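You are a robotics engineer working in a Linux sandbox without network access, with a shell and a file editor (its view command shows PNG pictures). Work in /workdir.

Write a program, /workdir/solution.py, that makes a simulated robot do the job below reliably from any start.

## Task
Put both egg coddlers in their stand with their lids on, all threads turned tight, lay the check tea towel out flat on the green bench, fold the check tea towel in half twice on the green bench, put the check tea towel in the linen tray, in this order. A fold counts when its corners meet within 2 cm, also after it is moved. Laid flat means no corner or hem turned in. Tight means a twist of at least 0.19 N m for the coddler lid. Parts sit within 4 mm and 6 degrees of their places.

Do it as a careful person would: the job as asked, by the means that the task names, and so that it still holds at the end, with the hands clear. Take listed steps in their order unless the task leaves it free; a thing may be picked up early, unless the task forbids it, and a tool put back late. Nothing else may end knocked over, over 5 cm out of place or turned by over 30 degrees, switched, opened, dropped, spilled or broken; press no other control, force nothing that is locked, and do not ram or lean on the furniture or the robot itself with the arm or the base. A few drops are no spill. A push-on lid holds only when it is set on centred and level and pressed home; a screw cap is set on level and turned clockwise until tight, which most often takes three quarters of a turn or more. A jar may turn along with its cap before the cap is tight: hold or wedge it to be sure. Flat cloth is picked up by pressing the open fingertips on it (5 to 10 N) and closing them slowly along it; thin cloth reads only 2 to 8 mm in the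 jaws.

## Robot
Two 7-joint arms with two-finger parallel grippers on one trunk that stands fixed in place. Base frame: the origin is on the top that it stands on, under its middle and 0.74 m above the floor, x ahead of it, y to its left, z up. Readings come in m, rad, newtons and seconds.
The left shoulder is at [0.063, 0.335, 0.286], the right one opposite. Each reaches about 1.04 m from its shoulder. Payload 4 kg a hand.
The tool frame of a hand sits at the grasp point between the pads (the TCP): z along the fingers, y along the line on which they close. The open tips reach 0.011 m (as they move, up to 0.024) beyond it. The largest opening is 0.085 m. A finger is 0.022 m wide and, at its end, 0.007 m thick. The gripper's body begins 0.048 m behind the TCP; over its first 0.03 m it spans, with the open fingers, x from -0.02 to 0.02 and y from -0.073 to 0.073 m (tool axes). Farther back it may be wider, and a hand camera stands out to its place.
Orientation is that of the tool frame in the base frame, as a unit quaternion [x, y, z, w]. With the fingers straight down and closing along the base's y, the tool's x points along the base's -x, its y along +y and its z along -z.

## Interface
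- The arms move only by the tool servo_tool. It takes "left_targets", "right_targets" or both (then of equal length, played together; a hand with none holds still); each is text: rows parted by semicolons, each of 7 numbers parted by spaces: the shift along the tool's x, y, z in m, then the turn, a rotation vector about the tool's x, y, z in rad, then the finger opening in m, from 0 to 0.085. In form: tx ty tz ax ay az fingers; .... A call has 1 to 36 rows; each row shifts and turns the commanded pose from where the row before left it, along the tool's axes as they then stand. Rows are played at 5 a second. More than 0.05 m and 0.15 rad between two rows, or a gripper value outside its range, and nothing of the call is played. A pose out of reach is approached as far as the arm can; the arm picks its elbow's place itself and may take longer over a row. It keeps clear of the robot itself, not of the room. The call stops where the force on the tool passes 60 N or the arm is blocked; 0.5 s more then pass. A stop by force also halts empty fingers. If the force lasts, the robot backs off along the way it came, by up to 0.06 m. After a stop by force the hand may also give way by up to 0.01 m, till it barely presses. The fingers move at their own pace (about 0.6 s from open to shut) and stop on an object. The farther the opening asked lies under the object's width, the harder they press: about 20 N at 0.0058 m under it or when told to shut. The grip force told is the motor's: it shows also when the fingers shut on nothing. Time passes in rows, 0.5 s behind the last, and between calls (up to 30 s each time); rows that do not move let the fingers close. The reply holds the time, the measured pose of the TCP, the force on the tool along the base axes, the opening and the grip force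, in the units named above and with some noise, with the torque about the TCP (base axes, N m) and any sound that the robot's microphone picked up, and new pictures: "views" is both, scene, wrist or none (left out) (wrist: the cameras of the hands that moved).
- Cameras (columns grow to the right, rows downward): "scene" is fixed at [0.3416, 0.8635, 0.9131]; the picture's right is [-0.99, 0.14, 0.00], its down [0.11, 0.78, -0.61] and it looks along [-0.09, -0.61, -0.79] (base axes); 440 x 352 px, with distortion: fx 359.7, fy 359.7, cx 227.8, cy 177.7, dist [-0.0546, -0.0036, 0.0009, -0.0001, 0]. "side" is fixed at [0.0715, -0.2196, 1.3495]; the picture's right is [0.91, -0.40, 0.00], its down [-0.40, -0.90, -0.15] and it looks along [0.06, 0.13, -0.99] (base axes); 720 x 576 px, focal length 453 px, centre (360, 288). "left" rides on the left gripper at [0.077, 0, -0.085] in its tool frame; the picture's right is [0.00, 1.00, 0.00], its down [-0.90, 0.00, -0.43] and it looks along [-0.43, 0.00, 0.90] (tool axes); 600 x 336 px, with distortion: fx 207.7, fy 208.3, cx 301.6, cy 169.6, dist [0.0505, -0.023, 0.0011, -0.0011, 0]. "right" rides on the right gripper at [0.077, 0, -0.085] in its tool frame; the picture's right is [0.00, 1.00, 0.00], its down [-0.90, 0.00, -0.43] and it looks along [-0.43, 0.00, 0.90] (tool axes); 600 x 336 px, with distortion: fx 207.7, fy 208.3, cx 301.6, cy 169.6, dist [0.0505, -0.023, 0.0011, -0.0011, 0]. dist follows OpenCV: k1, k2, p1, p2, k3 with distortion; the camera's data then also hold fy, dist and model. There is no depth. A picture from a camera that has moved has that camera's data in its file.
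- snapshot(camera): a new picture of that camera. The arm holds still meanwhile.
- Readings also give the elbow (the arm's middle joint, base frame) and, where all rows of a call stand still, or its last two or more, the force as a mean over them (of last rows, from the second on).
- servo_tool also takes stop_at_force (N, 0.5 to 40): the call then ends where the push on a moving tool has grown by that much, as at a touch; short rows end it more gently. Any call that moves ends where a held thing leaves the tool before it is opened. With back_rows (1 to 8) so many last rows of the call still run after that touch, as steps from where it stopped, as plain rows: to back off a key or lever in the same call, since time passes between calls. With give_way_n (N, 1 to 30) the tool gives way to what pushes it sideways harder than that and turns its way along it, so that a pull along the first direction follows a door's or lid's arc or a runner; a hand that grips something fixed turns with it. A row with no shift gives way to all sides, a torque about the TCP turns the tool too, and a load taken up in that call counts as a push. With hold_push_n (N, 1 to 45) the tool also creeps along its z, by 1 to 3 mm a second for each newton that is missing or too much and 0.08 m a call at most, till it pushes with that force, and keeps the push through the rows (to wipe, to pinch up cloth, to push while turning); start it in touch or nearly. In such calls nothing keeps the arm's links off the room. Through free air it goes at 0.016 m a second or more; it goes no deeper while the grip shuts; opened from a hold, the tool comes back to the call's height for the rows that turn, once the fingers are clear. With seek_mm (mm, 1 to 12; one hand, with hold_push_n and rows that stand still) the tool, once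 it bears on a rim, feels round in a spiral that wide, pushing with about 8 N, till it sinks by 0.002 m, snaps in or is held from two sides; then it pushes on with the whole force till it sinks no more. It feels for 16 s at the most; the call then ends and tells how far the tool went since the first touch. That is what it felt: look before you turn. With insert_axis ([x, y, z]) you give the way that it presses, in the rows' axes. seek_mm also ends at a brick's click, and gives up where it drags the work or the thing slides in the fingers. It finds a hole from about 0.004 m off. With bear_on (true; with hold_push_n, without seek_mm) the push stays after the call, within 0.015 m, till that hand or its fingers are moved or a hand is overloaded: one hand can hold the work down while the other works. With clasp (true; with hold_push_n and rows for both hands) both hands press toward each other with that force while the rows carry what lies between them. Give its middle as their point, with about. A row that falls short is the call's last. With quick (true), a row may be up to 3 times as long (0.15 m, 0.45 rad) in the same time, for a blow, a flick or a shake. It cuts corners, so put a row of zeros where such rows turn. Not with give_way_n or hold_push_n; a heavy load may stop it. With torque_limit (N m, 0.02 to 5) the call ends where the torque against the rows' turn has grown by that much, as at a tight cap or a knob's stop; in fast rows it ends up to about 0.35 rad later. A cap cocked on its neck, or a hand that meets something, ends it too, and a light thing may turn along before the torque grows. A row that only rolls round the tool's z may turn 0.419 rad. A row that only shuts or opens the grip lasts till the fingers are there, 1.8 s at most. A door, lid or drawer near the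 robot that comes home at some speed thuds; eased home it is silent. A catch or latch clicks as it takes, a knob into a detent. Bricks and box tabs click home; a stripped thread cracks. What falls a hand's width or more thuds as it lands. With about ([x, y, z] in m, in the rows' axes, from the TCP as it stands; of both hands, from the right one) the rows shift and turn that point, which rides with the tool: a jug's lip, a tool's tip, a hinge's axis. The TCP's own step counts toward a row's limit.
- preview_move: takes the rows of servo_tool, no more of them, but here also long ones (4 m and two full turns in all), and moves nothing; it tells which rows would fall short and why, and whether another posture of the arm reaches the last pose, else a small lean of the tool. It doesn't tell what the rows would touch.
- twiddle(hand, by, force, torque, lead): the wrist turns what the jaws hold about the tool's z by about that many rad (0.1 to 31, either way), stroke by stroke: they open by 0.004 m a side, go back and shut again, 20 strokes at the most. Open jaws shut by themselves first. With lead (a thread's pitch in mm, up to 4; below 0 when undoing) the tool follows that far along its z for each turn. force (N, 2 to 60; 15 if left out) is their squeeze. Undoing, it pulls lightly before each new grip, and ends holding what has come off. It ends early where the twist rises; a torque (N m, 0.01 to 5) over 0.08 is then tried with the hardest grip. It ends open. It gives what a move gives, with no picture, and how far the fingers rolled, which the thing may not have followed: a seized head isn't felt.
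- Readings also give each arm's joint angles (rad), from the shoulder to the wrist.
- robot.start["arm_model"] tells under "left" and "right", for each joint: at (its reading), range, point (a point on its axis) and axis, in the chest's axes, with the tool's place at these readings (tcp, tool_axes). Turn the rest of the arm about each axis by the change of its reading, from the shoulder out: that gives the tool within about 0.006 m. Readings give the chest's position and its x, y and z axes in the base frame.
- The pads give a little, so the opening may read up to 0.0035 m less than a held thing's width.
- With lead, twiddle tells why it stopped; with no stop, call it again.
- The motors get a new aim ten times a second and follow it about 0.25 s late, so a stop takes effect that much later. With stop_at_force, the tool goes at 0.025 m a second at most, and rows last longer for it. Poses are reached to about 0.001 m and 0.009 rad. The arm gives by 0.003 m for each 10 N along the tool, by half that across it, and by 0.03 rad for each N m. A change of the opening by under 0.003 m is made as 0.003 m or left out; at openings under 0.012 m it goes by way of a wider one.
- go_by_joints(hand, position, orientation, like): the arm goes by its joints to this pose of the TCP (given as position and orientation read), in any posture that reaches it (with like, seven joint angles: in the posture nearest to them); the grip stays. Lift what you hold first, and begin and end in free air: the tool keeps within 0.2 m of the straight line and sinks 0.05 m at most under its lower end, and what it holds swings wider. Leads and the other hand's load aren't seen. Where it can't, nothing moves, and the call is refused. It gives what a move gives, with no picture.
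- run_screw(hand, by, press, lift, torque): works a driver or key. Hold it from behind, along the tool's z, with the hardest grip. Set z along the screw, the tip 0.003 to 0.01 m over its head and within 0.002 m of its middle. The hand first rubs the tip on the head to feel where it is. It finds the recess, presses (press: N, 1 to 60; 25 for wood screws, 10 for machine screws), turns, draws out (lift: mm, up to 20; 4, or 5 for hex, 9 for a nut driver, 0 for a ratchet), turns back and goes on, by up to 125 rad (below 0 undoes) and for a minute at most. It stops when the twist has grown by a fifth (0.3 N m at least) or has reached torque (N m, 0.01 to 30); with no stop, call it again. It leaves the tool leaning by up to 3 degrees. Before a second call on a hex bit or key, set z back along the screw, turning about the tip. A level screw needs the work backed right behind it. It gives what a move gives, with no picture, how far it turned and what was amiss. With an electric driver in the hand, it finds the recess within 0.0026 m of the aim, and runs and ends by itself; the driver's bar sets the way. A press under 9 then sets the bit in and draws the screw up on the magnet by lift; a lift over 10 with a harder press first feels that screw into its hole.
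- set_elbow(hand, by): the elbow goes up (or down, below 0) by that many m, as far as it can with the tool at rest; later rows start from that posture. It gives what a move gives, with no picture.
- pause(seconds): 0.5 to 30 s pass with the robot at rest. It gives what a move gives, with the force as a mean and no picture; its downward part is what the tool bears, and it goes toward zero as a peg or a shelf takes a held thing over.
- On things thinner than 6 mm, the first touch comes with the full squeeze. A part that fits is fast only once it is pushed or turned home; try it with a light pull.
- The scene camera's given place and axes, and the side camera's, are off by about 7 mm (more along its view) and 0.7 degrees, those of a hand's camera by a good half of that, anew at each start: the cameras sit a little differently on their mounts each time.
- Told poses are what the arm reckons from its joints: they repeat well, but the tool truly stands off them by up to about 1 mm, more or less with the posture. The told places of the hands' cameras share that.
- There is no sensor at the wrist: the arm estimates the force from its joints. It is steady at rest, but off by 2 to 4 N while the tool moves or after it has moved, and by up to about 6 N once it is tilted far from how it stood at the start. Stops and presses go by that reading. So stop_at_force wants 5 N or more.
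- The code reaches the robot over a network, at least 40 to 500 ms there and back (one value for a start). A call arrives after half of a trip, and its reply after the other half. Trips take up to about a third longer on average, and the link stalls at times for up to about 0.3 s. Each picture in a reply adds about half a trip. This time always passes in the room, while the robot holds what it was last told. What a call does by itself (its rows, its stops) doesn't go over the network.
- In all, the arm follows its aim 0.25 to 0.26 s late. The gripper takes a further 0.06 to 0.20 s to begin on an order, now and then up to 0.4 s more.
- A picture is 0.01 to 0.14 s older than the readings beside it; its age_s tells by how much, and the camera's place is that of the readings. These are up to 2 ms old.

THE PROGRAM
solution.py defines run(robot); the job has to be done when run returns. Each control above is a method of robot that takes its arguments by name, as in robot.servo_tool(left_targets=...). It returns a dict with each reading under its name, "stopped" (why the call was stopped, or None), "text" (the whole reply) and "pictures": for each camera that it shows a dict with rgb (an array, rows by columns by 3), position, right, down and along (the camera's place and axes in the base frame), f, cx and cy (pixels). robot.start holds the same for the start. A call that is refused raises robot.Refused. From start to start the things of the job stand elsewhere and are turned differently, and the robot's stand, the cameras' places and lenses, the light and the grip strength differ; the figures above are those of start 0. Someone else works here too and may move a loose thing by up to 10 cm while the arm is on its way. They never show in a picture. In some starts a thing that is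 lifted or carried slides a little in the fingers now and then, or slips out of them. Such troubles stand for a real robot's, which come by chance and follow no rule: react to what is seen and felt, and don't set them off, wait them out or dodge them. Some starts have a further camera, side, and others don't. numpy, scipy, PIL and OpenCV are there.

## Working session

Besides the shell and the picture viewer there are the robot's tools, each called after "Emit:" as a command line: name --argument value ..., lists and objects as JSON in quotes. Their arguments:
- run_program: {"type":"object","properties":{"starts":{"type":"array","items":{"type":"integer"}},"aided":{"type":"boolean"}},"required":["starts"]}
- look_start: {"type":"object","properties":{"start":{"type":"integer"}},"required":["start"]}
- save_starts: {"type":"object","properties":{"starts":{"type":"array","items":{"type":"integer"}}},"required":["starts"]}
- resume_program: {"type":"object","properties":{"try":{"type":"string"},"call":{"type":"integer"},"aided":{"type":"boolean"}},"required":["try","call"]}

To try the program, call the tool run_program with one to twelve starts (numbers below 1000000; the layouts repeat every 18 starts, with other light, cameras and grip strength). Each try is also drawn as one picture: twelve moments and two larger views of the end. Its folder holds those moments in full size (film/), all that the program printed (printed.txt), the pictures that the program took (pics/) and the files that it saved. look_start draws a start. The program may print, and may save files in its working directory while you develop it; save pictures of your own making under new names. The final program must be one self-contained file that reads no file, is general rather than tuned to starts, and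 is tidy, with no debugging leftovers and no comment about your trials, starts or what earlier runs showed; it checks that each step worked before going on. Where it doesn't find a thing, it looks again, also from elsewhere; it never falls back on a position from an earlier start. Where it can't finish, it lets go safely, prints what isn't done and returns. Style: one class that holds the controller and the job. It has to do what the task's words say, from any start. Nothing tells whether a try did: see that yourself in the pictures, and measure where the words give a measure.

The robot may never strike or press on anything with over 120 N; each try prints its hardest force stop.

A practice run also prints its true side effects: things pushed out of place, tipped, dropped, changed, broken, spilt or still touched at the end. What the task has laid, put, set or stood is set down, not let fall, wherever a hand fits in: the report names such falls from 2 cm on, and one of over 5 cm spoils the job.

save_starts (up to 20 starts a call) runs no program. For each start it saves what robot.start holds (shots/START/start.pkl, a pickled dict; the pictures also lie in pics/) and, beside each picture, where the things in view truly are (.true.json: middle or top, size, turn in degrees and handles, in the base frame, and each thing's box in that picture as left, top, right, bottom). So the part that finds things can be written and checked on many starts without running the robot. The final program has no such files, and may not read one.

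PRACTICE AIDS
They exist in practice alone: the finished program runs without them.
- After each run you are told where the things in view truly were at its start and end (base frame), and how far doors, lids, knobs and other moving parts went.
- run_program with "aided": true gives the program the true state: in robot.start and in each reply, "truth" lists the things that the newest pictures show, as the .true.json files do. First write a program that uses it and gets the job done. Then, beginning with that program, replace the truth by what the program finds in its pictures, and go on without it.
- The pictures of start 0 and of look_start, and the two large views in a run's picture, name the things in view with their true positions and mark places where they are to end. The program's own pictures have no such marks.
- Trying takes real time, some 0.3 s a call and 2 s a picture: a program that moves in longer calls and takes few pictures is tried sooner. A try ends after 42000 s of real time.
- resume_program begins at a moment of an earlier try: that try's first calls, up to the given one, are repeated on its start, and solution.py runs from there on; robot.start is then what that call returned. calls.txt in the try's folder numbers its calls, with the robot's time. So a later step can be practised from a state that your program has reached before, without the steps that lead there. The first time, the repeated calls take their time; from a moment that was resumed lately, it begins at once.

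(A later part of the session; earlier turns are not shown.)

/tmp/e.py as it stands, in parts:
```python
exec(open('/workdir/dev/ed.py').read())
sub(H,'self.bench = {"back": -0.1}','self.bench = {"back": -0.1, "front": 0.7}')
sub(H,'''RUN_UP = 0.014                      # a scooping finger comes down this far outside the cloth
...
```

```bash
cd /workdir; diff -r src /tmp/src_ctx9a && echo same; sed -i "s|^sub(H,'self.bench = |sub(M,'self.bench = |" /tmp/e.py; python3 /tmp/e.py && ./build.sh dev/devbase.py && cat src/00_head.py src/10_motion.py
```

```text
same
"""Close two egg coddlers and stand them in their stand; spread, fold and stow a tea towel.

A pose is the vector (x, y, z, yaw, tilt, roll). The hand camera sits on the side that yaw points to;
a positive tilt swings the fingers from straight down toward that side, a positive roll to its left.
"""
import cv2
import numpy as np
from scipy import ndimage, optimize
from scipy.spatial.transform import Rotation

HANDS = ("left", "right")
OPEN = 0.085
TO_WRIST = 0.31
SHOULDER = 0.286
MAST = ((0.0, 0.0, 0.025, 2.0), (0.0, 0.0, 0.055, 0.12))   # upright cylinders: x, y, radius, top

BENCH_DEPTH = 0.68
CELL = 0.004                        # grain of the maps of the bench
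SURVEY = (((0.32, 0.14, 0.33, -1.57, 0.2), (0.4, 0.3, 0.33, 0, 0.15), (0.3, 0.3, 0.33, 1.57, 0.3),
           (0.24, 0.54, 0.33, 1.57, 0.15)),
          ((0.12, 0.62, 0.25, 1.57, 0), (0.42, 0.5, 0.25, 0, 0.1), (0.42, 0.1, 0.25, 0, 0.1)),
          ((0.3, 0.5, 0.22, 0.8, -0.1), (0.28, 0.12, 0.22, -0.8, -0.1), (0.36, -0.12, 0.3, -1.57, 0.3)))

WELL, WELL_FLOOR = 0.036, 0.012     # a well's distance from the stand's middle, and its floor
LID_RESTS = 0.0525                  # height of a lid's lower edge while it rests loose on a jar
SEATED = 0.0897                     # the TCP is below this while it presses on a lid that is home
FEEL = 0.001 * np.array([(0, 0), (3, 0), (-3, 0), (0, 3), (0, -3), (6, 0), (-6, 0), (9, 0), (-9, 0)])
SWEEP = 5.4                         # turn of one screwing stroke
BULK = {"jar": [(0.027, 0.058)], "lid": [(0.029, 0.013), (0.012, 0.035)],
        "coddler": [(0.029, 0.063), (0.012, 0.085)]}                      # radius and top
GRIPS = {"jar": (0.053, 0.028), "lid": (0.0236, 0.0155), "coddler": (0.0236, 0.065)}   # width, height of tips

LONG, SHORT = 0.432, 0.314          # the towel's sides
FINE = 0.002                        # grain of the map of the towel
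TIP = 0.026                         # height of the TCP while the fingertips stand on cloth
BITE = 0.031                        # how far from a hem it is pinched
SKEW, JUT = 0.31, 0.048             # folded once, it lies this much askew, a corner this far over the bench's edge
TRAY = np.array([0.1375, 0.1075])   # half of the tray's length and width


def wrap(angle):
    return (angle + np.pi) % (2 * np.pi) - np.pi


def heading(angle):
    return np.stack([np.cos(angle), np.sin(angle)], -1)


def bearing(vector):
    return np.arctan2(vector[..., 1], vector[..., 0])


def norm(vector):
    return np.linalg.norm(vector, axis=-1)


def unit(vector):
    return vector / norm(vector)[..., None]


def tool_axes(pose):
    """The tool's x, y and z as the columns of a matrix, for one pose or an array of them."""
    c, s = np.cos(pose[..., 3]), np.sin(pose[..., 3])
    ct, st = np.cos(pose[..., 4]), np.sin(pose[..., 4])
    x, y, z = (np.stack(axis, -1) for axis in ((ct * c, ct * s, st), (s, -c, 0 * c), (st * c, st * s, -ct)))
    cr, sr = np.cos(pose[..., 5:]), np.sin(pose[..., 5:])
    return np.stack([x, cr * y + sr * z, cr * z - sr * y], -1)


def stance(place, z=0.0, yaw=0.0, tilt=0.0):
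    """The pose, or the poses, at these places."""
    place = np.asarray(place, float)
    return np.stack(np.broadcast_arrays(place[..., 0], place[..., 1], z, yaw, tilt, 0), -1)


def leftward(vector):
    return vector[..., ::-1] * [-1, 1]


def raised(pose, by):
    return pose + stance((0, 0), by)


def at_height(pose, z):
    pose = np.array(pose, float)
    pose[..., 2] = z
    return pose


def blend(start, end, steps):
    """Evenly spaced states after start, up to end, along the last axis but one."""
    share = np.linspace(0, 1, steps + 1)[1:, None]
    return start[..., None, :] + share * (end - start)[..., None, :]


def tip_reach(gap):
    """How far the fingertips stand beyond the TCP at this opening."""
    return np.interp(gap, [0, 0.035, 0.058, OPEN], [0.027, 0.0255, 0.021, 0.012])


def hand_balls(gap):
    """Balls (x, y, z, radius) in the tool frame that cover the hand; the first two are the tips."""
    tip, half = tip_reach(gap), gap / 2
    pairs = [(0, half + 0.002, tip - 0.008, 0.008), (0, half + 0.005, tip - 0.026, 0.012),
             (0, half + 0.012, -0.035, 0.017), (0, max(half + 0.01, 0.04), -0.065, 0.021),
             (0, 0.015, -0.115, 0.04), (0.085, 0.033, -0.097, 0.022)]
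    middle = [(0.08, 0, -0.097, 0.022), (0, 0, -0.07, 0.022)]
    middle += [(0, 0, -back, 0.047) for back in (0.16, 0.21, 0.26, TO_WRIST)]
    return np.array([(x, side * y, z, r) for x, y, z, r in pairs for side in (1, -1)] + middle)


def cylinder_gap(balls, cylinders):
    """Distances between balls (..., 4) and upright cylinders (n, 4), as (..., n)."""
    across = norm(balls[..., None, :2] - cylinders[:, :2]) - cylinders[:, 2]
    above = balls[..., None, 2] - cylinders[:, 3]
    outside = np.hypot(np.maximum(across, 0), np.maximum(above, 0))
    return outside + np.minimum(np.maximum(across, above), 0) - balls[..., None, 3]


def grid(x0, x1, y0, y1, cell):
    """Places on the bench as a picture: rows run along x and columns along y."""
    return np.stack(np.meshgrid(np.arange(x0, x1, cell), np.arange(y0, y1, cell), indexing="ij"), -1)


def sample(image, pixels):
    return cv2.remap(image, pixels, None, cv2.INTER_LINEAR)


def largest(mask, weights=1):
    """The connected part of a mask that holds the most weight."""
    labels, count = ndimage.label(mask)
    sums = ndimage.sum_labels(mask * weights, labels, np.arange(count + 1))
    return (labels == np.argmax(sums)) & mask


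def summit(values):
    """Row and column of the highest value, to a fraction, and that value (0 if it lies on the edge)."""
    row, column = np.unravel_index(np.argmax(values), values.shape)
    if not (0 < row < values.shape[0] - 1 and 0 < column < values.shape[1] - 1):
        return np.array([row, column], float), 0.0
    lines = np.array([values[row - 1:row + 2, column], values[row, column - 1:column + 2]])
    return [row, column] + lines @ (-0.5, 0, 0.5) / (lines @ (-1, 2, -1) + 1e-9), values[row, column]


def body(*rings, core=(0, 0)):
    """Points of a convex body: level rings (radius, height), drawn out round a core of these half sizes."""
    out = heading((np.arange(32) + 0.5) * np.pi / 16)
    return np.vstack([np.c_[radius * out + np.sign(out) * core, np.full(32, z)] for radius, z in rings])


SHAPES = {"jar": body((0.0268, 0.02), (0.0268, 0.046), (0.0244, 0.0562)),
          "lid": body((0.028, 0.011), (0.0095, 0.0335)),
          "coddler": body((0.0268, 0.02), (0.0268, 0.046), (0.028, 0.061), (0.0095, 0.0835)),
          "stand": body((0.0305, 0.001), (0.0305, 0.0105), core=(0.0405, 0.005)),
          "tray": body((0.013, 0.001), (0.013, 0.027), core=(0.126, 0.095))}
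LOOKS = {"jar": ("grey", 0.046), "lid": ("grey", 0.011), "coddler": ("grey", 0.058),
         "stand": ("brown", 0.01), "tray": ("tan", 0.025)}   # the layer that shows a thing, height of its outline


class Job:
    """The controller of the two arms, and the job that they do."""

    def __init__(self, robot):
        self.robot = robot
        self.now = dict(robot.start)
        self.grip = {hand: OPEN for hand in HANDS}
        chest = np.array(self.now["chest position"])
        self.arms = {}
        for hand in HANDS:
            arm = {key: np.array(value, float) for key, value in robot.start["arm_model"][hand].items()}
            arm["point"] += chest
            arm["tcp"] += chest
            arm["axis"] /= norm(arm["axis"])[:, None]
            arm["tool_axes"] = Rotation.from_matrix(arm["tool_axes"].T).as_matrix()
            self.arms[hand] = arm
        self.base = {hand: self.arms[hand]["point"][0, :2] for hand in HANDS}
        self.mount = {hand: np.zeros(6) for hand in HANDS}
        self.bench = {"back": -0.1, "front": 0.7}
        self.things, self.settled, self.cloth, self.overview = [], [], np.zeros((0, 2)), []
        self.taken = self.towel = self.tray_home = self.folds = None
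        self.lane, self.lane_clear, self.misses = 0.0, False, 0
        self.chance = np.random.default_rng(0)

    # ------------------------------------------------------------------ readings and rows

    def call(self, control, **arguments):
        try:
            reply = getattr(self.robot, control)(**arguments)
        except self.robot.Refused as refusal:
            raise RuntimeError(f"the robot refused {control}: {refusal}") from refusal
        self.now.update(reply)
        return reply

    def pose(self, hand):
        axes = Rotation.from_quat(self.now[hand + "_orientation"]).as_matrix()
        return np.r_[self.now[hand + "_position"], bearing(axes[:, 0]), np.arcsin(axes[2, 0]),
                     np.arctan2(-axes[2, 1], -axes[2, 2])]

    def gap(self, hand):
        return self.now[hand + "_finger_gap"]

    def play(self, paths, grips=None, **options):
        """Play one row for each pose of the hands' paths. Returns why it stopped, or None."""
        texts = {}
        for hand, path in paths.items():
            places = np.vstack([self.now[hand + "_position"], path[:, :3]])
            turns = Rotation.concatenate([Rotation.from_quat(self.now[hand + "_orientation"]),
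                                          Rotation.from_matrix(tool_axes(path))])
            back = turns[:-1].inv()
            openings = np.broadcast_to((grips or {}).get(hand, self.grip[hand]), len(path))
            rows = np.c_[back.apply(np.diff(places, axis=0)), (back * turns[1:]).as_rotvec(), openings]
            texts[hand] = [" ".join(f"{value:.5f}" for value in row) for row in rows]
            self.grip[hand] = float(openings[-1])
        for first in range(0, len(path), 36):
            targets = {hand + "_targets": "; ".join(rows[first:first + 36]) for hand, rows in texts.items()}
            stopped = self.call("servo_tool", **targets, **options)["stopped"]
            if stopped:
                return stopped
        return None

    def roll(self, hand, turns, grips, **options):
        """Rows that stay in place and only roll about the fingers or work them."""
        turns, grips = np.broadcast_arrays(turns, grips)
        self.grip[hand] = float(grips[-1])
        rows = "; ".join(f"0 0 0 0 0 {turn:.4f} {grip:.4f}" for turn, grip in zip(turns, grips))
        return self.call("servo_tool", **{hand + "_targets": rows}, **options)["stopped"]

    def fingers(self, hand, opening):
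        self.roll(hand, [0], opening)
        return self.gap(hand)

    def paced(self, corners, step=0.042, ease=False):
        """Rows along the lines through the hands' corners, all hands keeping time."""
        lines = {}
        for hand, way in corners.items():
            lines[hand] = np.vstack([self.pose(hand), way])
            lines[hand][0, 3] = lines[hand][1, 3] - wrap(lines[hand][1, 3] - lines[hand][0, 3])
        moves = np.stack([np.diff(line, axis=0) for line in lines.values()])
        effort = np.maximum(norm(moves[..., :3]) / step, norm(moves[..., 3:]) / 0.135).max(0)
        clock = np.r_[0, np.cumsum(effort + 1e-6)]
        share = np.linspace(0, 1, int(clock[-1] * (1.5 if ease else 1)) + 2)[1:]
        ticks = clock[-1] * (share ** 2 * (3 - 2 * share) if ease else share)
        return {hand: np.stack([np.interp(ticks, clock, column) for column in line.T], -1)
                for hand, line in lines.items()}

    def move(self, hand, way, grip=None, step=0.042, **options):
        """Go in straight lines through one pose or several. Returns why it stopped, or None."""
        return self.play(self.paced({hand: way}, step), None if grip is None else {hand: grip}, **options)

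    def go(self, hand, way, **options):
        """A move through free air, which has to arrive."""
        stopped = self.move(hand, way, **options)
        if stopped or norm(self.pose(hand)[:3] - np.atleast_2d(way)[-1, :3]) > 0.012:
            raise RuntimeError(f"the {hand} hand did not arrive: {stopped or 'out of reach'}")

    # ------------------------------------------------------------------ planning

    def chain(self, hand, angles):
        """Joint points, joint axes, TCP and tool axes for a batch of joint angles."""
        arm = self.arms[hand]
        turn, shift = np.tile(np.eye(3), (len(angles), 1, 1)), np.zeros((len(angles), 3))
        points, axes = [], []
        for point, axis, angle in zip(arm["point"], arm["axis"], (angles - arm["at"]).T):
            points.append(turn @ point + shift)
            axes.append(turn @ axis)
            turn = turn @ Rotation.from_rotvec(angle[:, None] * axis).as_matrix()
            shift = points[-1] - turn @ point
        return np.stack(points, 1), np.stack(axes, 1), turn @ arm["tcp"] + shift, turn @ arm["tool_axes"]

    def arm_balls(self, hand, angles, gap):
        """Balls that cover the hand, then the forearm, then the upper arm, in the base frame."""
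        points, _, tcp, axes = self.chain(hand, angles)
        local = hand_balls(gap)
        centres = np.concatenate([tcp[:, None] + local[:, :3] @ axes.transpose(0, 2, 1),
                                  blend(points[:, 5], points[:, 3], 4), blend(points[:, 3], points[:, 1], 5)], 1)
        radii = np.r_[local[:, 3], [0.05] * 9]
        return np.concatenate([centres, np.broadcast_to(radii[:, None], centres.shape[:2] + (1,))], -1)

    def follow(self, hand, paths, angles=None):
        """Joint angles along a batch of paths, as the servo would find them, and what they miss by."""
        angles = np.broadcast_to(self.now[hand + "_joint angles"] if angles is None else angles, (len(paths), 7))
        course, misses, limits = [], [], self.arms[hand]["range"]
        for poses in paths.transpose(1, 0, 2):
            for _ in range(3):
                points, axes, tcp, turned = self.chain(hand, angles)
                twist = Rotation.from_matrix(tool_axes(poses) @ turned.transpose(0, 2, 1)).as_rotvec()
                error = np.c_[poses[:, :3] - tcp, twist]
                slopes = np.concatenate([np.cross(axes, tcp[:, None] - points), axes], -1)
                square = slopes.transpose(0, 2, 1) @ slopes + 1e-4 * np.eye(6)
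                ease = np.clip(angles, limits[:, 0] + 0.25, limits[:, 1] - 0.25) - angles
                rest = error[..., None] - slopes.transpose(0, 2, 1) @ ease[..., None]
                angles = angles + np.clip(ease + (slopes @ np.linalg.solve(square, rest))[..., 0], -0.4, 0.4)
            course.append(angles)
            misses.append(norm(error[:, :3]))
        return np.stack(course, 1), np.stack(misses, 1)

    def slack(self, hand, paths, gap=None, skip=(), angles=None, beside=None):
        """For each path, the least room (m) that it leaves to joint limits, the robot and the things.

        beside holds the joint angles of the other arm along the paths, if that moves too.
        """
        course, misses = self.follow(hand, paths, angles)
        limits = self.arms[hand]["range"]
        rooms = [0.12 * np.minimum(course - limits[:, 0], limits[:, 1] - course).min(-1),
                 0.12 * (course[..., 3] - 0.35), 0.05 - 10 * misses]
        balls = self.arm_balls(hand, course.reshape(-1, 7), self.grip[hand] if gap is None else gap)
        balls = balls.reshape(course.shape[:2] + (-1, 4))
        other = HANDS[hand == "left"]
        fixed = np.array(MAST + ((*self.base[other], 0.05, 0.35),))
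        rooms.append(cylinder_gap(balls, fixed).min((-1, -2)) - 0.012)
        rooms.append(cylinder_gap(balls[:, :, :-7], np.array([(*self.base[hand], 0.05, 0.35)])).min((-1, -2)) - 0.012)
        rooms.append((balls[..., 0] - balls[..., 3]).min(-1) - self.bench["back"] - 0.01)
        aloft = np.maximum(balls[..., 2] + 0.01, balls[..., 0] - self.bench["front"]) - balls[..., 3]
        rooms.append(aloft[..., 2:].min(-1))
        things = [cylinder for thing in self.things if not any(thing is one for one in skip)
                  for cylinder in self.cylinders(thing)]
        if things:
            rooms.append(2 * cylinder_gap(balls, np.array(things)).min((-1, -2)))
        if beside is None:
            theirs = self.arm_balls(other, np.array([self.now[other + "_joint angles"]]), self.grip[other])[0]
        else:
            theirs = self.arm_balls(other, beside.reshape(-1, 7), gap).reshape(course.shape[:2] + (1, -1, 4))
        apart = norm(balls[..., None, :3] - theirs[..., :3]) - balls[..., None, 3] - theirs[..., 3]
        rooms = np.array(rooms + [apart.min((-1, -2)) - 0.012])
        if angles is None:      # a tight spot that the arm is in already must not keep it from leaving
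            rooms -= np.minimum(rooms[..., :1] - 0.01, 0) * np.linspace(1, 0, rooms.shape[-1])
        return np.min(rooms, axis=(0, 2))

    def twist(self, hand, poses):
        """How far the hand is turned in these poses from the way that its arm points."""
        return wrap(poses[..., 3] - bearing(poses[..., :2] - self.base[hand]))

    def routes(self, hand, start, goals, over, varied=False):
        """Paths from start to the goals: up to the height over, round the arm's base, and down.

        Varied ones, but for the first, swerve to the arm's own side and time their parts by chance.
        """
        start, goals = np.broadcast_arrays(start, goals)
        ends = []
        for pose in (start, goals):
            away = pose[..., :2] - self.base[hand]
            ends.append(np.stack([norm(away), bearing(away), np.maximum(pose[..., 2], over),
                                  self.twist(hand, pose), pose[..., 4], pose[..., 5]], -1))
        share, swerve = np.linspace(0, 1, 17)[:, None], 0
        if varied:
            amount = np.linspace(0, 1, len(goals))[:, None, None] ** 0.5
            late, early = 0.4 * amount * self.chance.random((2, len(goals), 1, 6))
            swerve = amount * self.chance.random(late.shape) * np.sin(np.pi * share)
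            swerve *= (0.08, np.sign(self.base[hand][1]), 0.1, 0, 0, 0)
            share = np.clip((share - late) / (1 - late - early), 0, 1)
        polar = ends[0][..., None, :] + share * (ends[1] - ends[0])[..., None, :] + swerve
        arc = np.concatenate([self.base[hand] + polar[..., :1] * heading(polar[..., 1]), polar[..., 2:]], -1)
        arc[..., 3] += polar[..., 1]
        first, last = arc[..., 0, :], arc[..., -1, :]
        return np.concatenate([blend(at_height(first, start[..., 2]), first, 3), arc[..., 1:, :],
                               blend(last, at_height(last, goals[..., 2]), 5)], -2)

    def pick_route(self, hand, goals, over, gap=None, skip=(), merit=0.0):
        """The best of the routes to several goals that would all do, or None if none is free."""
        start = self.pose(hand)
        paths = self.routes(hand, start, goals, over)
        room = self.slack(hand, paths, gap, skip)
        turning = norm(paths[:, -1, 3:] - paths[:, 0, 3:])
        best = np.argmax(np.minimum(room, 0.03) + np.where(room > 0, merit - 0.002 * turning, -1))
        return paths[best] if room[best] > 0 else None

    def elbow_up(self, hand, pose):
        """Joint angles that reach a pose with the elbow up."""
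        azimuth, sense = bearing(pose[:2] - self.base[hand]), np.sign(self.arms[hand]["axis"][0, 2])
        seed = [sense * azimuth, 0.4, 0, 1.8, 0, 1.0, sense * wrap(pose[3] - azimuth)]
        return self.follow(hand, np.tile(pose, (1, 4, 1)), np.array(seed))[0][0, -1]

    def rest(self, hand):
        return stance(self.base[hand] + [0.32, 0], 0.33, 0, 0.15)

    def unwind(self, hand, pose):
        """Go by the joints to a pose in free air, into the posture with the elbow up."""
        self.call("go_by_joints", hand=hand, position=pose[:3].tolist(), like=self.elbow_up(hand, pose).tolist(),
                  orientation=Rotation.from_matrix(tool_axes(pose)).as_quat().tolist())

    def lift_elbow(self, hand, slump=0.01):
        """Bring an elbow that has swung sideways, and so sunk by more than slump, back up."""
        points = self.chain(hand, np.array([self.now[hand + "_joint angles"]]))[0][0]
        line = (points[5] - points[1]) / norm(points[5] - points[1])
        out = points[3] - points[1] - line * (line @ (points[3] - points[1]))
        missing = norm(out) * norm(line[:2]) - out[2]
        if missing > slump:
            self.call("set_elbow", hand=hand, by=float(missing))

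    def planned(self, hand, plan):
        """The path that plan() gives from here or, failing that, from a fresh posture."""
        self.lift_elbow(hand, 0.07)
        path = plan()
        if path is None:
            here = self.pose(hand)
            away = here[:2] - self.base[hand]
            fresh = stance(self.base[hand] + away * max(1, 0.32 / norm(away)), max(here[2], 0.22), bearing(away))
            self.move(hand, self.routes(hand, here, fresh, 0.22))
            self.unwind(hand, fresh)
            path = plan()
        return path

    def travel(self, hand, goals, grip=None, over=0.2, needed=True):
        """Take the empty hand through the air to one of these poses, the earlier ones preferred."""
        goals = np.atleast_2d(goals)
        if norm(self.pose(hand)[:3] - goals[0, :3]) < 0.005 and abs(wrap(self.pose(hand)[3] - goals[0, 3])) < 0.05:
            return True
        path = self.planned(hand, lambda: self.pick_route(hand, goals, over, grip, merit=-0.003 * np.arange(len(goals))))
        if path is not None:
            self.go(hand, path, grip=grip)
        elif needed:
            raise RuntimeError(f"the {hand} hand finds no free way")
        return path is not None

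    def park(self, hand):
        side = np.sign(self.base[hand][1])
        self.travel(hand, self.rest(hand) + stance((0, side * 0.05)), grip=OPEN)
        self.lift_elbow(hand)
```

```bash
cd /workdir; cat src/40_seeing.py src/45_cloth.py
```

```text
    # ------------------------------------------------------------------ seeing the towel

    def map_towel(self, pictures, z=0.002):
        """Map where the towel lies, and how red it is there."""
        places = grid(0.0, self.bench["front"], -0.7, 0.7, FINE)
        views = np.array([self.from_above(picture, places, z, "pale", "warm") for picture in pictures])
        ranges = np.array([norm(places - picture["position"][:2]) for picture in pictures]) - views[:, 0]
        seen, pale, warm = np.take_along_axis(views * views[:, :1], ranges.argmin(0)[None, None], 0)[0]
        red = (warm > 0.3) & (pale > 0.6 * warm)
        cloth = ndimage.binary_closing((pale > 0.085) & ((warm < 0.5 * pale + 0.17) | red), iterations=2)
        solid = ndimage.binary_opening(cloth & (self.inside_bench(places) > 0.003), np.ones((7, 7)))
        solid = ndimage.binary_dilation(largest(solid, (pale > 0.12) & (warm > 0.04)), iterations=6, mask=cloth)
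        self.towel = dict(origin=places[0, 0], cloth=np.float32(ndimage.binary_fill_holes(solid)),
                          warm=np.float32(warm), seen=np.float32(seen))
        self.cloth = places[::4, ::4][self.towel["cloth"][::4, ::4] > 0]

    def towel_at(self, layer, places):
        cells = np.moveaxis(places - self.towel["origin"], -1, 0) / FINE
        return ndimage.map_coordinates(self.towel[layer], cells, order=1)

    def extent(self, places, direction, most=0.05):
        """How far the cloth goes on from these places."""
        line = places[..., None, :] + np.arange(0, most, 0.001)[:, None] * direction[..., None, :]
        return 0.001 * np.cumprod(self.towel_at("cloth", line) > 0.5, -1).sum(-1)

    def rim(self):
        """Points 4 mm apart round the towel, with the cloth on their left."""
        contours = cv2.findContours(np.uint8(self.towel["cloth"]), cv2.RETR_EXTERNAL, cv2.CHAIN_APPROX_NONE)[0]
        rim = self.towel["origin"] + FINE * max(contours, key=cv2.contourArea)[:, 0, ::-1]
        rim = ndimage.gaussian_filter1d(rim, 1, axis=0, mode="wrap")
        along = np.cumsum(norm(rim - np.roll(rim, 1, 0)))
        return np.stack([np.interp(np.arange(0, along[-1], 0.004), along, line, period=along[-1]) for line in rim.T], -1)

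    def hems(self):
        """Nearly straight pieces of the rim that run along the pattern: their points, and which ends are corners."""
        xx, xy, yy = (ndimage.gaussian_filter(self.towel["warm"], 1.5, order) for order in ((2, 0), (1, 1), (0, 2)))
        inner = ndimage.binary_erosion(self.towel["cloth"], iterations=4)
        self.towel["weave"] = ndimage.gaussian_filter(inner * (xx - yy + 2j * xy) ** 2, 7)
        rim = self.rim()
        count, onward = len(rim), unit(np.roll(rim, -3, 0) - np.roll(rim, 3, 0))
        weave = np.angle(self.towel_at("weave", rim + 0.012 * leftward(onward)))
        beyond = rim - 0.005 * leftward(onward)
        good = ((abs(wrap(4 * bearing(onward) - weave)) < 0.75) & (self.inside_bench(beyond) > 0.002)
                & (self.towel_at("seen", beyond) > 0.5) & (self.extent(rim + 0.004 * leftward(onward), leftward(onward)) > 0.03))
        steps = np.arange(1, min(count // 2, 125))
        ends = (np.arange(count)[:, None] + steps) % count
        chords = rim[ends] - rim[:, None]
        firm = ndimage.binary_opening(np.tile(good, 3), np.ones(6))[count:-count]
        poor = 0.004 * np.cumsum(~firm[ends], 1)
        fits = (firm[:, None] & firm[ends] & (0.004 * steps < 1.03 * norm(chords) + 0.012) & (poor < 0.3 * norm(chords))
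                & ((unit(chords) * onward[:, None]).sum(-1) > 0.955) & ((unit(chords) * onward[ends]).sum(-1) > 0.955))
        scores, hems = np.where(fits, norm(chords) - 0.5 * poor, 0), []
        while scores.max() > 0.1:
            first, step = np.unravel_index(np.argmax(scores), scores.shape)
            piece = (first + np.arange(step + 2)) % count
            corners = []
            for end, sense in ((piece[0], -1), (piece[-1], 1)):
                side = (end + sense * np.arange(7, 13)) % count
                corners.append(good[side].mean() > 0.6 and sense * (onward[side] @ leftward(onward[end])).mean() > 0.9)
            hems.append((rim[piece], corners))
            scores[np.isin(np.arange(count), piece)] = 0
            scores[np.cumsum(np.isin(ends, piece), 1) > 0] = 0
        return hems

    def outline(self):
        """Corners of the four straight sides that fit the towel, and how far its edge strays from them.

        They run from the near right corner to the far right, the far left and the near left one.
        What juts over the bench's edge is not seen, but follows from the sides.
        """
        rim, edge = self.rim(), self.bench["front"] - 0.006
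        rim = rim[rim[:, 0] < edge]
        turn = wrap(4 * np.radians(cv2.minAreaRect(np.float32(1000 * rim))[2])) / 4
        normals, offsets = [], []
        for outward in heading(turn + np.pi / 2 * np.arange(-2, 2)):
            along, out = rim @ leftward(outward), rim @ outward
            side = (out > out.max() - 0.03) & (along > along.min() + 0.03) & (along < along.max() - 0.03)
            slope, offset = np.polyfit(along[side], out[side], 1) if side.sum() > 5 else (0, out.max())
            normals.append(outward - slope * leftward(outward))
            offsets.append(offset + FINE / 2)
        normals, offsets = np.array(normals), np.array(offsets)
        corners = np.array([np.linalg.solve(normals[[i, i - 3]], offsets[[i, i - 3]]) for i in range(4)])
        stray = max(abs((rim @ normals.T - offsets).max(1)).max(), *norm(rim[:, None] - corners[corners[:, 0] < edge]).min(0))
        return corners, stray

    # ------------------------------------------------------------------ handling cloth with two hands

    def together(self, ways, step=0.03, **options):
        """Move the hands through their poses in step with each other, starting and ending gently."""
        for _ in range(4):
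            rows = self.paced(ways, step, ease=True)
            stopped = self.play(rows, **options)
            if not stopped or "held thing" not in stopped:
                break
            done = np.argmin(sum(norm(path[:, :3] - self.pose(hand)[:3]) for hand, path in rows.items()))
            ways = {hand: path[done:] for hand, path in rows.items()}
        if stopped and not options:
            raise RuntimeError(f"the hands were held up: {stopped}")

    def shared_room(self, paths, gap, skip=(), angles=None):
        """The least room for each pair of paths that the hands follow at the same time."""
        angles = angles or dict.fromkeys(HANDS)
        courses = {hand: self.follow(hand, paths[hand], angles[hand])[0] for hand in HANDS}
        return np.min([self.slack(hand, paths[hand], gap, skip, angles[hand], courses[other])
                       for hand, other in (HANDS, HANDS[::-1])], axis=0)

    def feasible(self, paths, gap, skip=()):
        """Whether the hands can follow these two paths together, starting with their elbows up."""
        angles = {hand: self.elbow_up(hand, path[0])[None] for hand, path in paths.items()}
        return self.shared_room({hand: path[None] for hand, path in paths.items()}, gap, skip, angles)[0] > 0

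    def fly_both(self, goals, grip):
        """Take both empty hands through the air to their goals at once. False if no free way is found."""
        for count in (1, 40, 40):
            paths = {hand: self.routes(hand, self.pose(hand), np.tile(goals[hand], (count, 1)), 0.14, True)
                     for hand in HANDS}
            room = self.shared_room(paths, grip)
            best = np.argmax(np.minimum(room, 0.008))
            if room[best] > 0:
                self.play(self.paced({hand: paths[hand][best] for hand in HANDS}), dict.fromkeys(HANDS, grip))
                return all(norm(self.pose(hand)[:3] - goals[hand][:3]) < 0.012 for hand in HANDS)
        return False

    def travel_both(self, goals, grip):
        """Bring both hands to their goals, if need be by way of a fresh posture."""
        if all(norm(self.pose(hand)[:3] - goals[hand][:3]) < 0.003 for hand in HANDS) and self.grip["left"] == grip:
            return
        for hand in HANDS:
            self.lift_elbow(hand, 0.05)
        if not self.fly_both(goals, grip):
            aside = {hand: self.rest(hand) for hand in HANDS}
            for hand in HANDS:
                aside[hand][3] = np.clip(self.twist(hand, self.pose(hand)), -2, 2)
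            if not self.fly_both(aside, grip):
                self.play(self.paced({hand: at_height(self.pose(hand), max(self.pose(hand)[2], 0.2)) for hand in HANDS}))
            for hand in HANDS:
                ready = self.rest(hand)
                ready[3] = np.clip(self.twist(hand, goals[hand]), -2.4, 2.4)
                self.unwind(hand, ready)
            if not self.fly_both(goals, grip):
                raise RuntimeError("the hands find no free way")

    def lean(self, hand, tips, partner):
        """Poses that put the fingertips at these, leaning no further than it takes to give the wrist room."""
        leans = grid(-0.7, 0.71, -0.7, 0.71, 0.05).reshape(-1, 2)
        poses = np.repeat(tips[:, None], len(leans), 1)
        poses[..., 4:] += leans
        along = tool_axes(poses)[..., 2]
        poses[..., :3] -= TIP * along
        poses[..., 2] += abs(np.sin(poses[..., 4:])) @ (0.011, 0.007)
        wrists = poses[..., :3] - TO_WRIST * along
        out = norm(wrists[..., :2] - self.base[hand])
        lacks = (0.26 - out, np.hypot(out, wrists[..., 2] - SHOULDER) - 0.7, 0.17 - norm(wrists[..., :2]),
                 (0.17 - norm(wrists[..., :2] - partner[:, None])) / 2)
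        strains = np.maximum(lacks, 0).sum(0) + norm(leans * (0.08, 0.1)) + 10 * abs(leans[:, 1]) * (tips[:, 2:3] == 0)
        picks = [np.argmin(strains[0])]
        for strain in strains[1:]:
            picks.append(np.argmin(strain + 0.15 * norm(leans - leans[picks[-1]]) ** 2))
        return poses[np.arange(len(poses)), picks]

    def share_of(self, hand, stations, swivel):
        """A hand's path, four poses from station to station, while it is turned by swivel against the pair.

        A station is (x, y, z, turn, apart) of the middle between the fingertips; at turn 0 the hands are abreast.
        """
        stations = np.c_[stations, np.broadcast_to(swivel, len(stations))]
        states = np.vstack([stations[0], blend(stations[:-1], stations[1:], 4).reshape(-1, 6)])
        aside = np.sign(self.base[hand][1]) * states[:, 4:5] / 2 * leftward(heading(states[:, 3]))
        tips = stance(states[:, :2] + aside, states[:, 2], states[:, 3] + states[:, 5])
        return self.lean(hand, tips, states[:, :2] - aside)

    @staticmethod
    def station(places, z=0.0):
        """The station of fingertips at these two places (left, right)."""
        line = places[0] - places[1]
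        return np.r_[places.mean(0), z, wrap(bearing(line) - np.pi / 2), norm(line)]

    def plan_pair(self, places, closings, stations, skip=(), rise=(0, 0, 0.06)):
        """Paths that lift two pinches (left, right) to the first station, such that the others can follow."""
        first = self.station(places)
        lift = np.array([first, first + np.r_[rise, 0, 0], stations[0]])
        ups, downs = {}, {}
        for hand, closing, flips in zip(HANDS, closings, ([0, 0, 1, 1], [0, 1, 0, 1])):
            swivels = bearing(closing) - first[3] + np.array([0.5, -0.5]) * np.pi
            squared = swivels - wrap(4 * swivels) / 4
            ups[hand] = np.array([self.share_of(hand, lift, (a, a, b)) for a, b in zip(swivels, squared)])[flips]
            downs[hand] = np.array([self.share_of(hand, stations, b) for b in squared])[flips]
        room, twist = np.inf, 0
        for paths in (ups, downs):
            angles = {hand: np.array([self.elbow_up(hand, path[0]) for path in paths[hand]]) for hand in HANDS}
            room = np.minimum(room, self.shared_room(paths, 0.02, skip, angles))
            twist += sum(abs(self.twist(hand, paths[hand])).max(1) for hand in HANDS)
        best = np.argmax(np.minimum(room, 0.012) - 0.0005 * twist * (room > 0.004))
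        self.note("room %s twist %s" % (room, twist))
        return {hand: ups[hand][best] for hand in HANDS} if room[best] > 0 else None

    def pinching(self):
        return all(self.gap(hand) > 0.0012 for hand in HANDS)

    def apart(self):
        """The distance between the fingertips of the two hands."""
        left, right = (self.pose(hand)[:3] + TIP * tool_axes(self.pose(hand))[:, 2] for hand in HANDS)
        return norm(left - right)

    def hover(self, paths, gap):
        """Bring the hands above the starts of their paths, with the elbows up."""
        self.travel_both({hand: raised(path[0], 0.06) for hand, path in paths.items()}, gap)
        for hand in HANDS:
            self.lift_elbow(hand, 0.02)

    def press_along(self, rows, gaps, push, height=0.0):
        """Set the fingertips down, at this height, and keep them pressed on through the rows."""
        self.together({hand: raised(path[0], np.array([0.04, height + 0.001])) for hand, path in rows.items()}, 0.025)
        self.play({hand: raised(path, self.pose(hand)[2] - path[0, 2]) for hand, path in rows.items()},
                  dict.fromkeys(HANDS, gaps), hold_push_n=push)
        self.note("pressed")

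    def pinch(self, paths, width, push=13, inward=np.zeros(2), step=0.0):
        """Take the cloth at the start of the paths.

        Tips that both stand on the cloth gather its top layer, and under a hard push the next one too. To scoop
        up all layers at an edge, one tip waits on the cloth while the other, lower by step, comes inward.
        """
        gaps = np.r_[[width] * 4, np.linspace(width, 0, int(width / 0.0035) + 1), 0, 0]
        rolls = np.minimum(step / (gaps + 0.007), 0.2)
        rows = {}
        for hand, path in paths.items():
            rows[hand] = path[0] - stance(np.outer(gaps / 2 + TIP * rolls, inward))
            rows[hand][:, 5] = rolls * (leftward(heading(path[0, 3])) @ inward)
        self.press_along(rows, gaps, push, step / 2)

    def nip(self, hand, pose, outward):
        """Take a corner that juts over the bench's edge by its faces: one finger goes under it and lifts it."""
        rows = np.array([(0.045, 0.02, 0.066), (0.044, -0.007, 0.066), (0.042, -0.036, 0.066), (0.02, -0.036, 0.066),
                         (0, -0.036, 0.066), (0, -0.024, 0.066), (0, -0.012, 0.066), (0, 0, 0.066)]
                        + [(0, 0, gap) for gap in (0.055, 0.044, 0.033, 0.022, 0.011, 0, 0, 0)])
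        gaps, axes = rows[:, 2], tool_axes(pose)
        path = pose + stance(np.outer(rows[:, 0], outward), rows[:, 1])
        path[:, :3] += np.outer(TIP - tip_reach(gaps), axes[:, 2]) - np.outer(gaps / 2, axes[:, 1])
        self.go(hand, path[0], grip=gaps[0], step=0.025)
        if self.play({hand: path[:8]}, stop_at_force=10):
            raise RuntimeError("a finger met the bench's edge")
        self.note("under")
        self.play({hand: path[8:]}, {hand: gaps[8:]})

    def lift_off(self):
        self.play(self.paced({hand: raised(self.pose(hand), 0.09) for hand in HANDS}, 0.02))

    def release(self):
        poses = {hand: np.tile(self.pose(hand), (4, 1)) for hand in HANDS}
        self.play(poses, dict.fromkeys(HANDS, [0.008, 0.016, 0.024, 0.024]))
        self.lift_off()

    def stretch(self):
        """Move the hands apart till the cloth that hangs between them is taut."""
        more = (LONG - 0.032 - self.apart()) / 2
        if more > 0.004:
            self.together({hand: self.pose(hand) + stance((0, side * more)) for hand, side in zip(HANDS, (1, -1))},
                          0.008, stop_at_force=7)

    def hang(self, paths, stretch=False, width=0.035, **grip):
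        """Pinch the cloth and lift it along the paths. If a hand loses it, it is put back, and this is False."""
        self.hover(paths, width)
        self.pinch(paths, width, **grip)
        done = 1
        while self.pinching() and done < 9:
            self.together({hand: path[done:done + 4] for hand, path in paths.items()}, 0.03 if done > 1 else 0.02)
            done += 4
        if stretch and self.pinching():
            self.stretch()
        self.misses = 0 if self.pinching() else self.misses + 1
        if self.misses:
            self.together({hand: raised(path[done - 1::-1], 0.004) for hand, path in paths.items()})
            self.release()
        return not self.misses

    def lay(self, stations):
        """Carry the hanging cloth through the stations and let go of it."""
        for hand in HANDS:
            self.lift_elbow(hand, 0.02)
        self.together({hand: self.share_of(hand, stations, self.pose(hand)[3] - stations[0, 3]) for hand in HANDS})
        self.note("laid")
        self.release()

    def drag(self, places, goals):
        """Slide a single layer over the bench with closed fingertips. False if that is out of reach."""
        stations = np.array([self.station(pair, 0.001) for pair in blend(places, goals, 2).swapaxes(0, 1)])
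        stations = np.vstack([self.station(places, 0.001), stations])
        for swivel in (0, -np.pi / 2, np.pi / 2):
            paths = {hand: self.share_of(hand, stations, side * swivel) for hand, side in zip(HANDS, (1, -1))}
            if self.feasible(paths, 0):
                pace = np.clip(np.arange(-4, 10), 0, 8)
                self.hover(paths, 0)
                self.press_along({hand: path[pace] for hand, path in paths.items()}, np.zeros(len(pace)), 8)
                self.lift_off()
                return True
        return False

    def fetch(self):
        """With one hand, pick the towel up by its middle, wherever it lies, and put it in the lane."""
        depth = ndimage.distance_transform_edt(self.towel["cloth"])
        spots = self.towel["origin"] + FINE * self.chance.choice(np.argwhere(depth >= 0.6 * depth.max()), 12)
        hand = HANDS[int(spots[:, 1].mean() < 0)]
        self.park(HANDS[hand == "left"])
        self.travel(hand, stance(spots, 0.11, bearing(spots - self.base[hand]) + np.linspace(0, 1.5, 12)), grip=0.05)
        self.move(hand, at_height(self.pose(hand), 0.015), step=0.01, stop_at_force=6)
        self.roll(hand, 0, np.r_[[0.05] * 4, np.linspace(0.05, 0, 12), 0, 0], hold_push_n=13)
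        over = stance((self.bench["front"] - 0.1, self.lane), 0.3)
        over[3] = bearing(over[:2] - self.base[hand])
        self.move(hand, self.routes(hand, self.pose(hand), over, 0.36), step=0.03)
        self.put_cloth_down()

    def put_cloth_down(self):
        """Lower the hands that are shut to the bench, well inside its edge, and open them there."""
        lows = {hand: at_height(self.pose(hand), 0.06) for hand in HANDS if self.grip[hand] == 0}
        if lows:
            back = max(0, max(low[0] for low in lows.values()) - self.bench["front"] + 0.2)
            for hand, low in lows.items():
                lows[hand] = np.array([at_height(low, max(self.pose(hand)[2], 0.1)), low - stance((back, 0))])
            self.play(self.paced(lows, 0.03))
            for hand in lows:
                self.fingers(hand, 0.03)
                self.move(hand, raised(self.pose(hand), 0.1))
```

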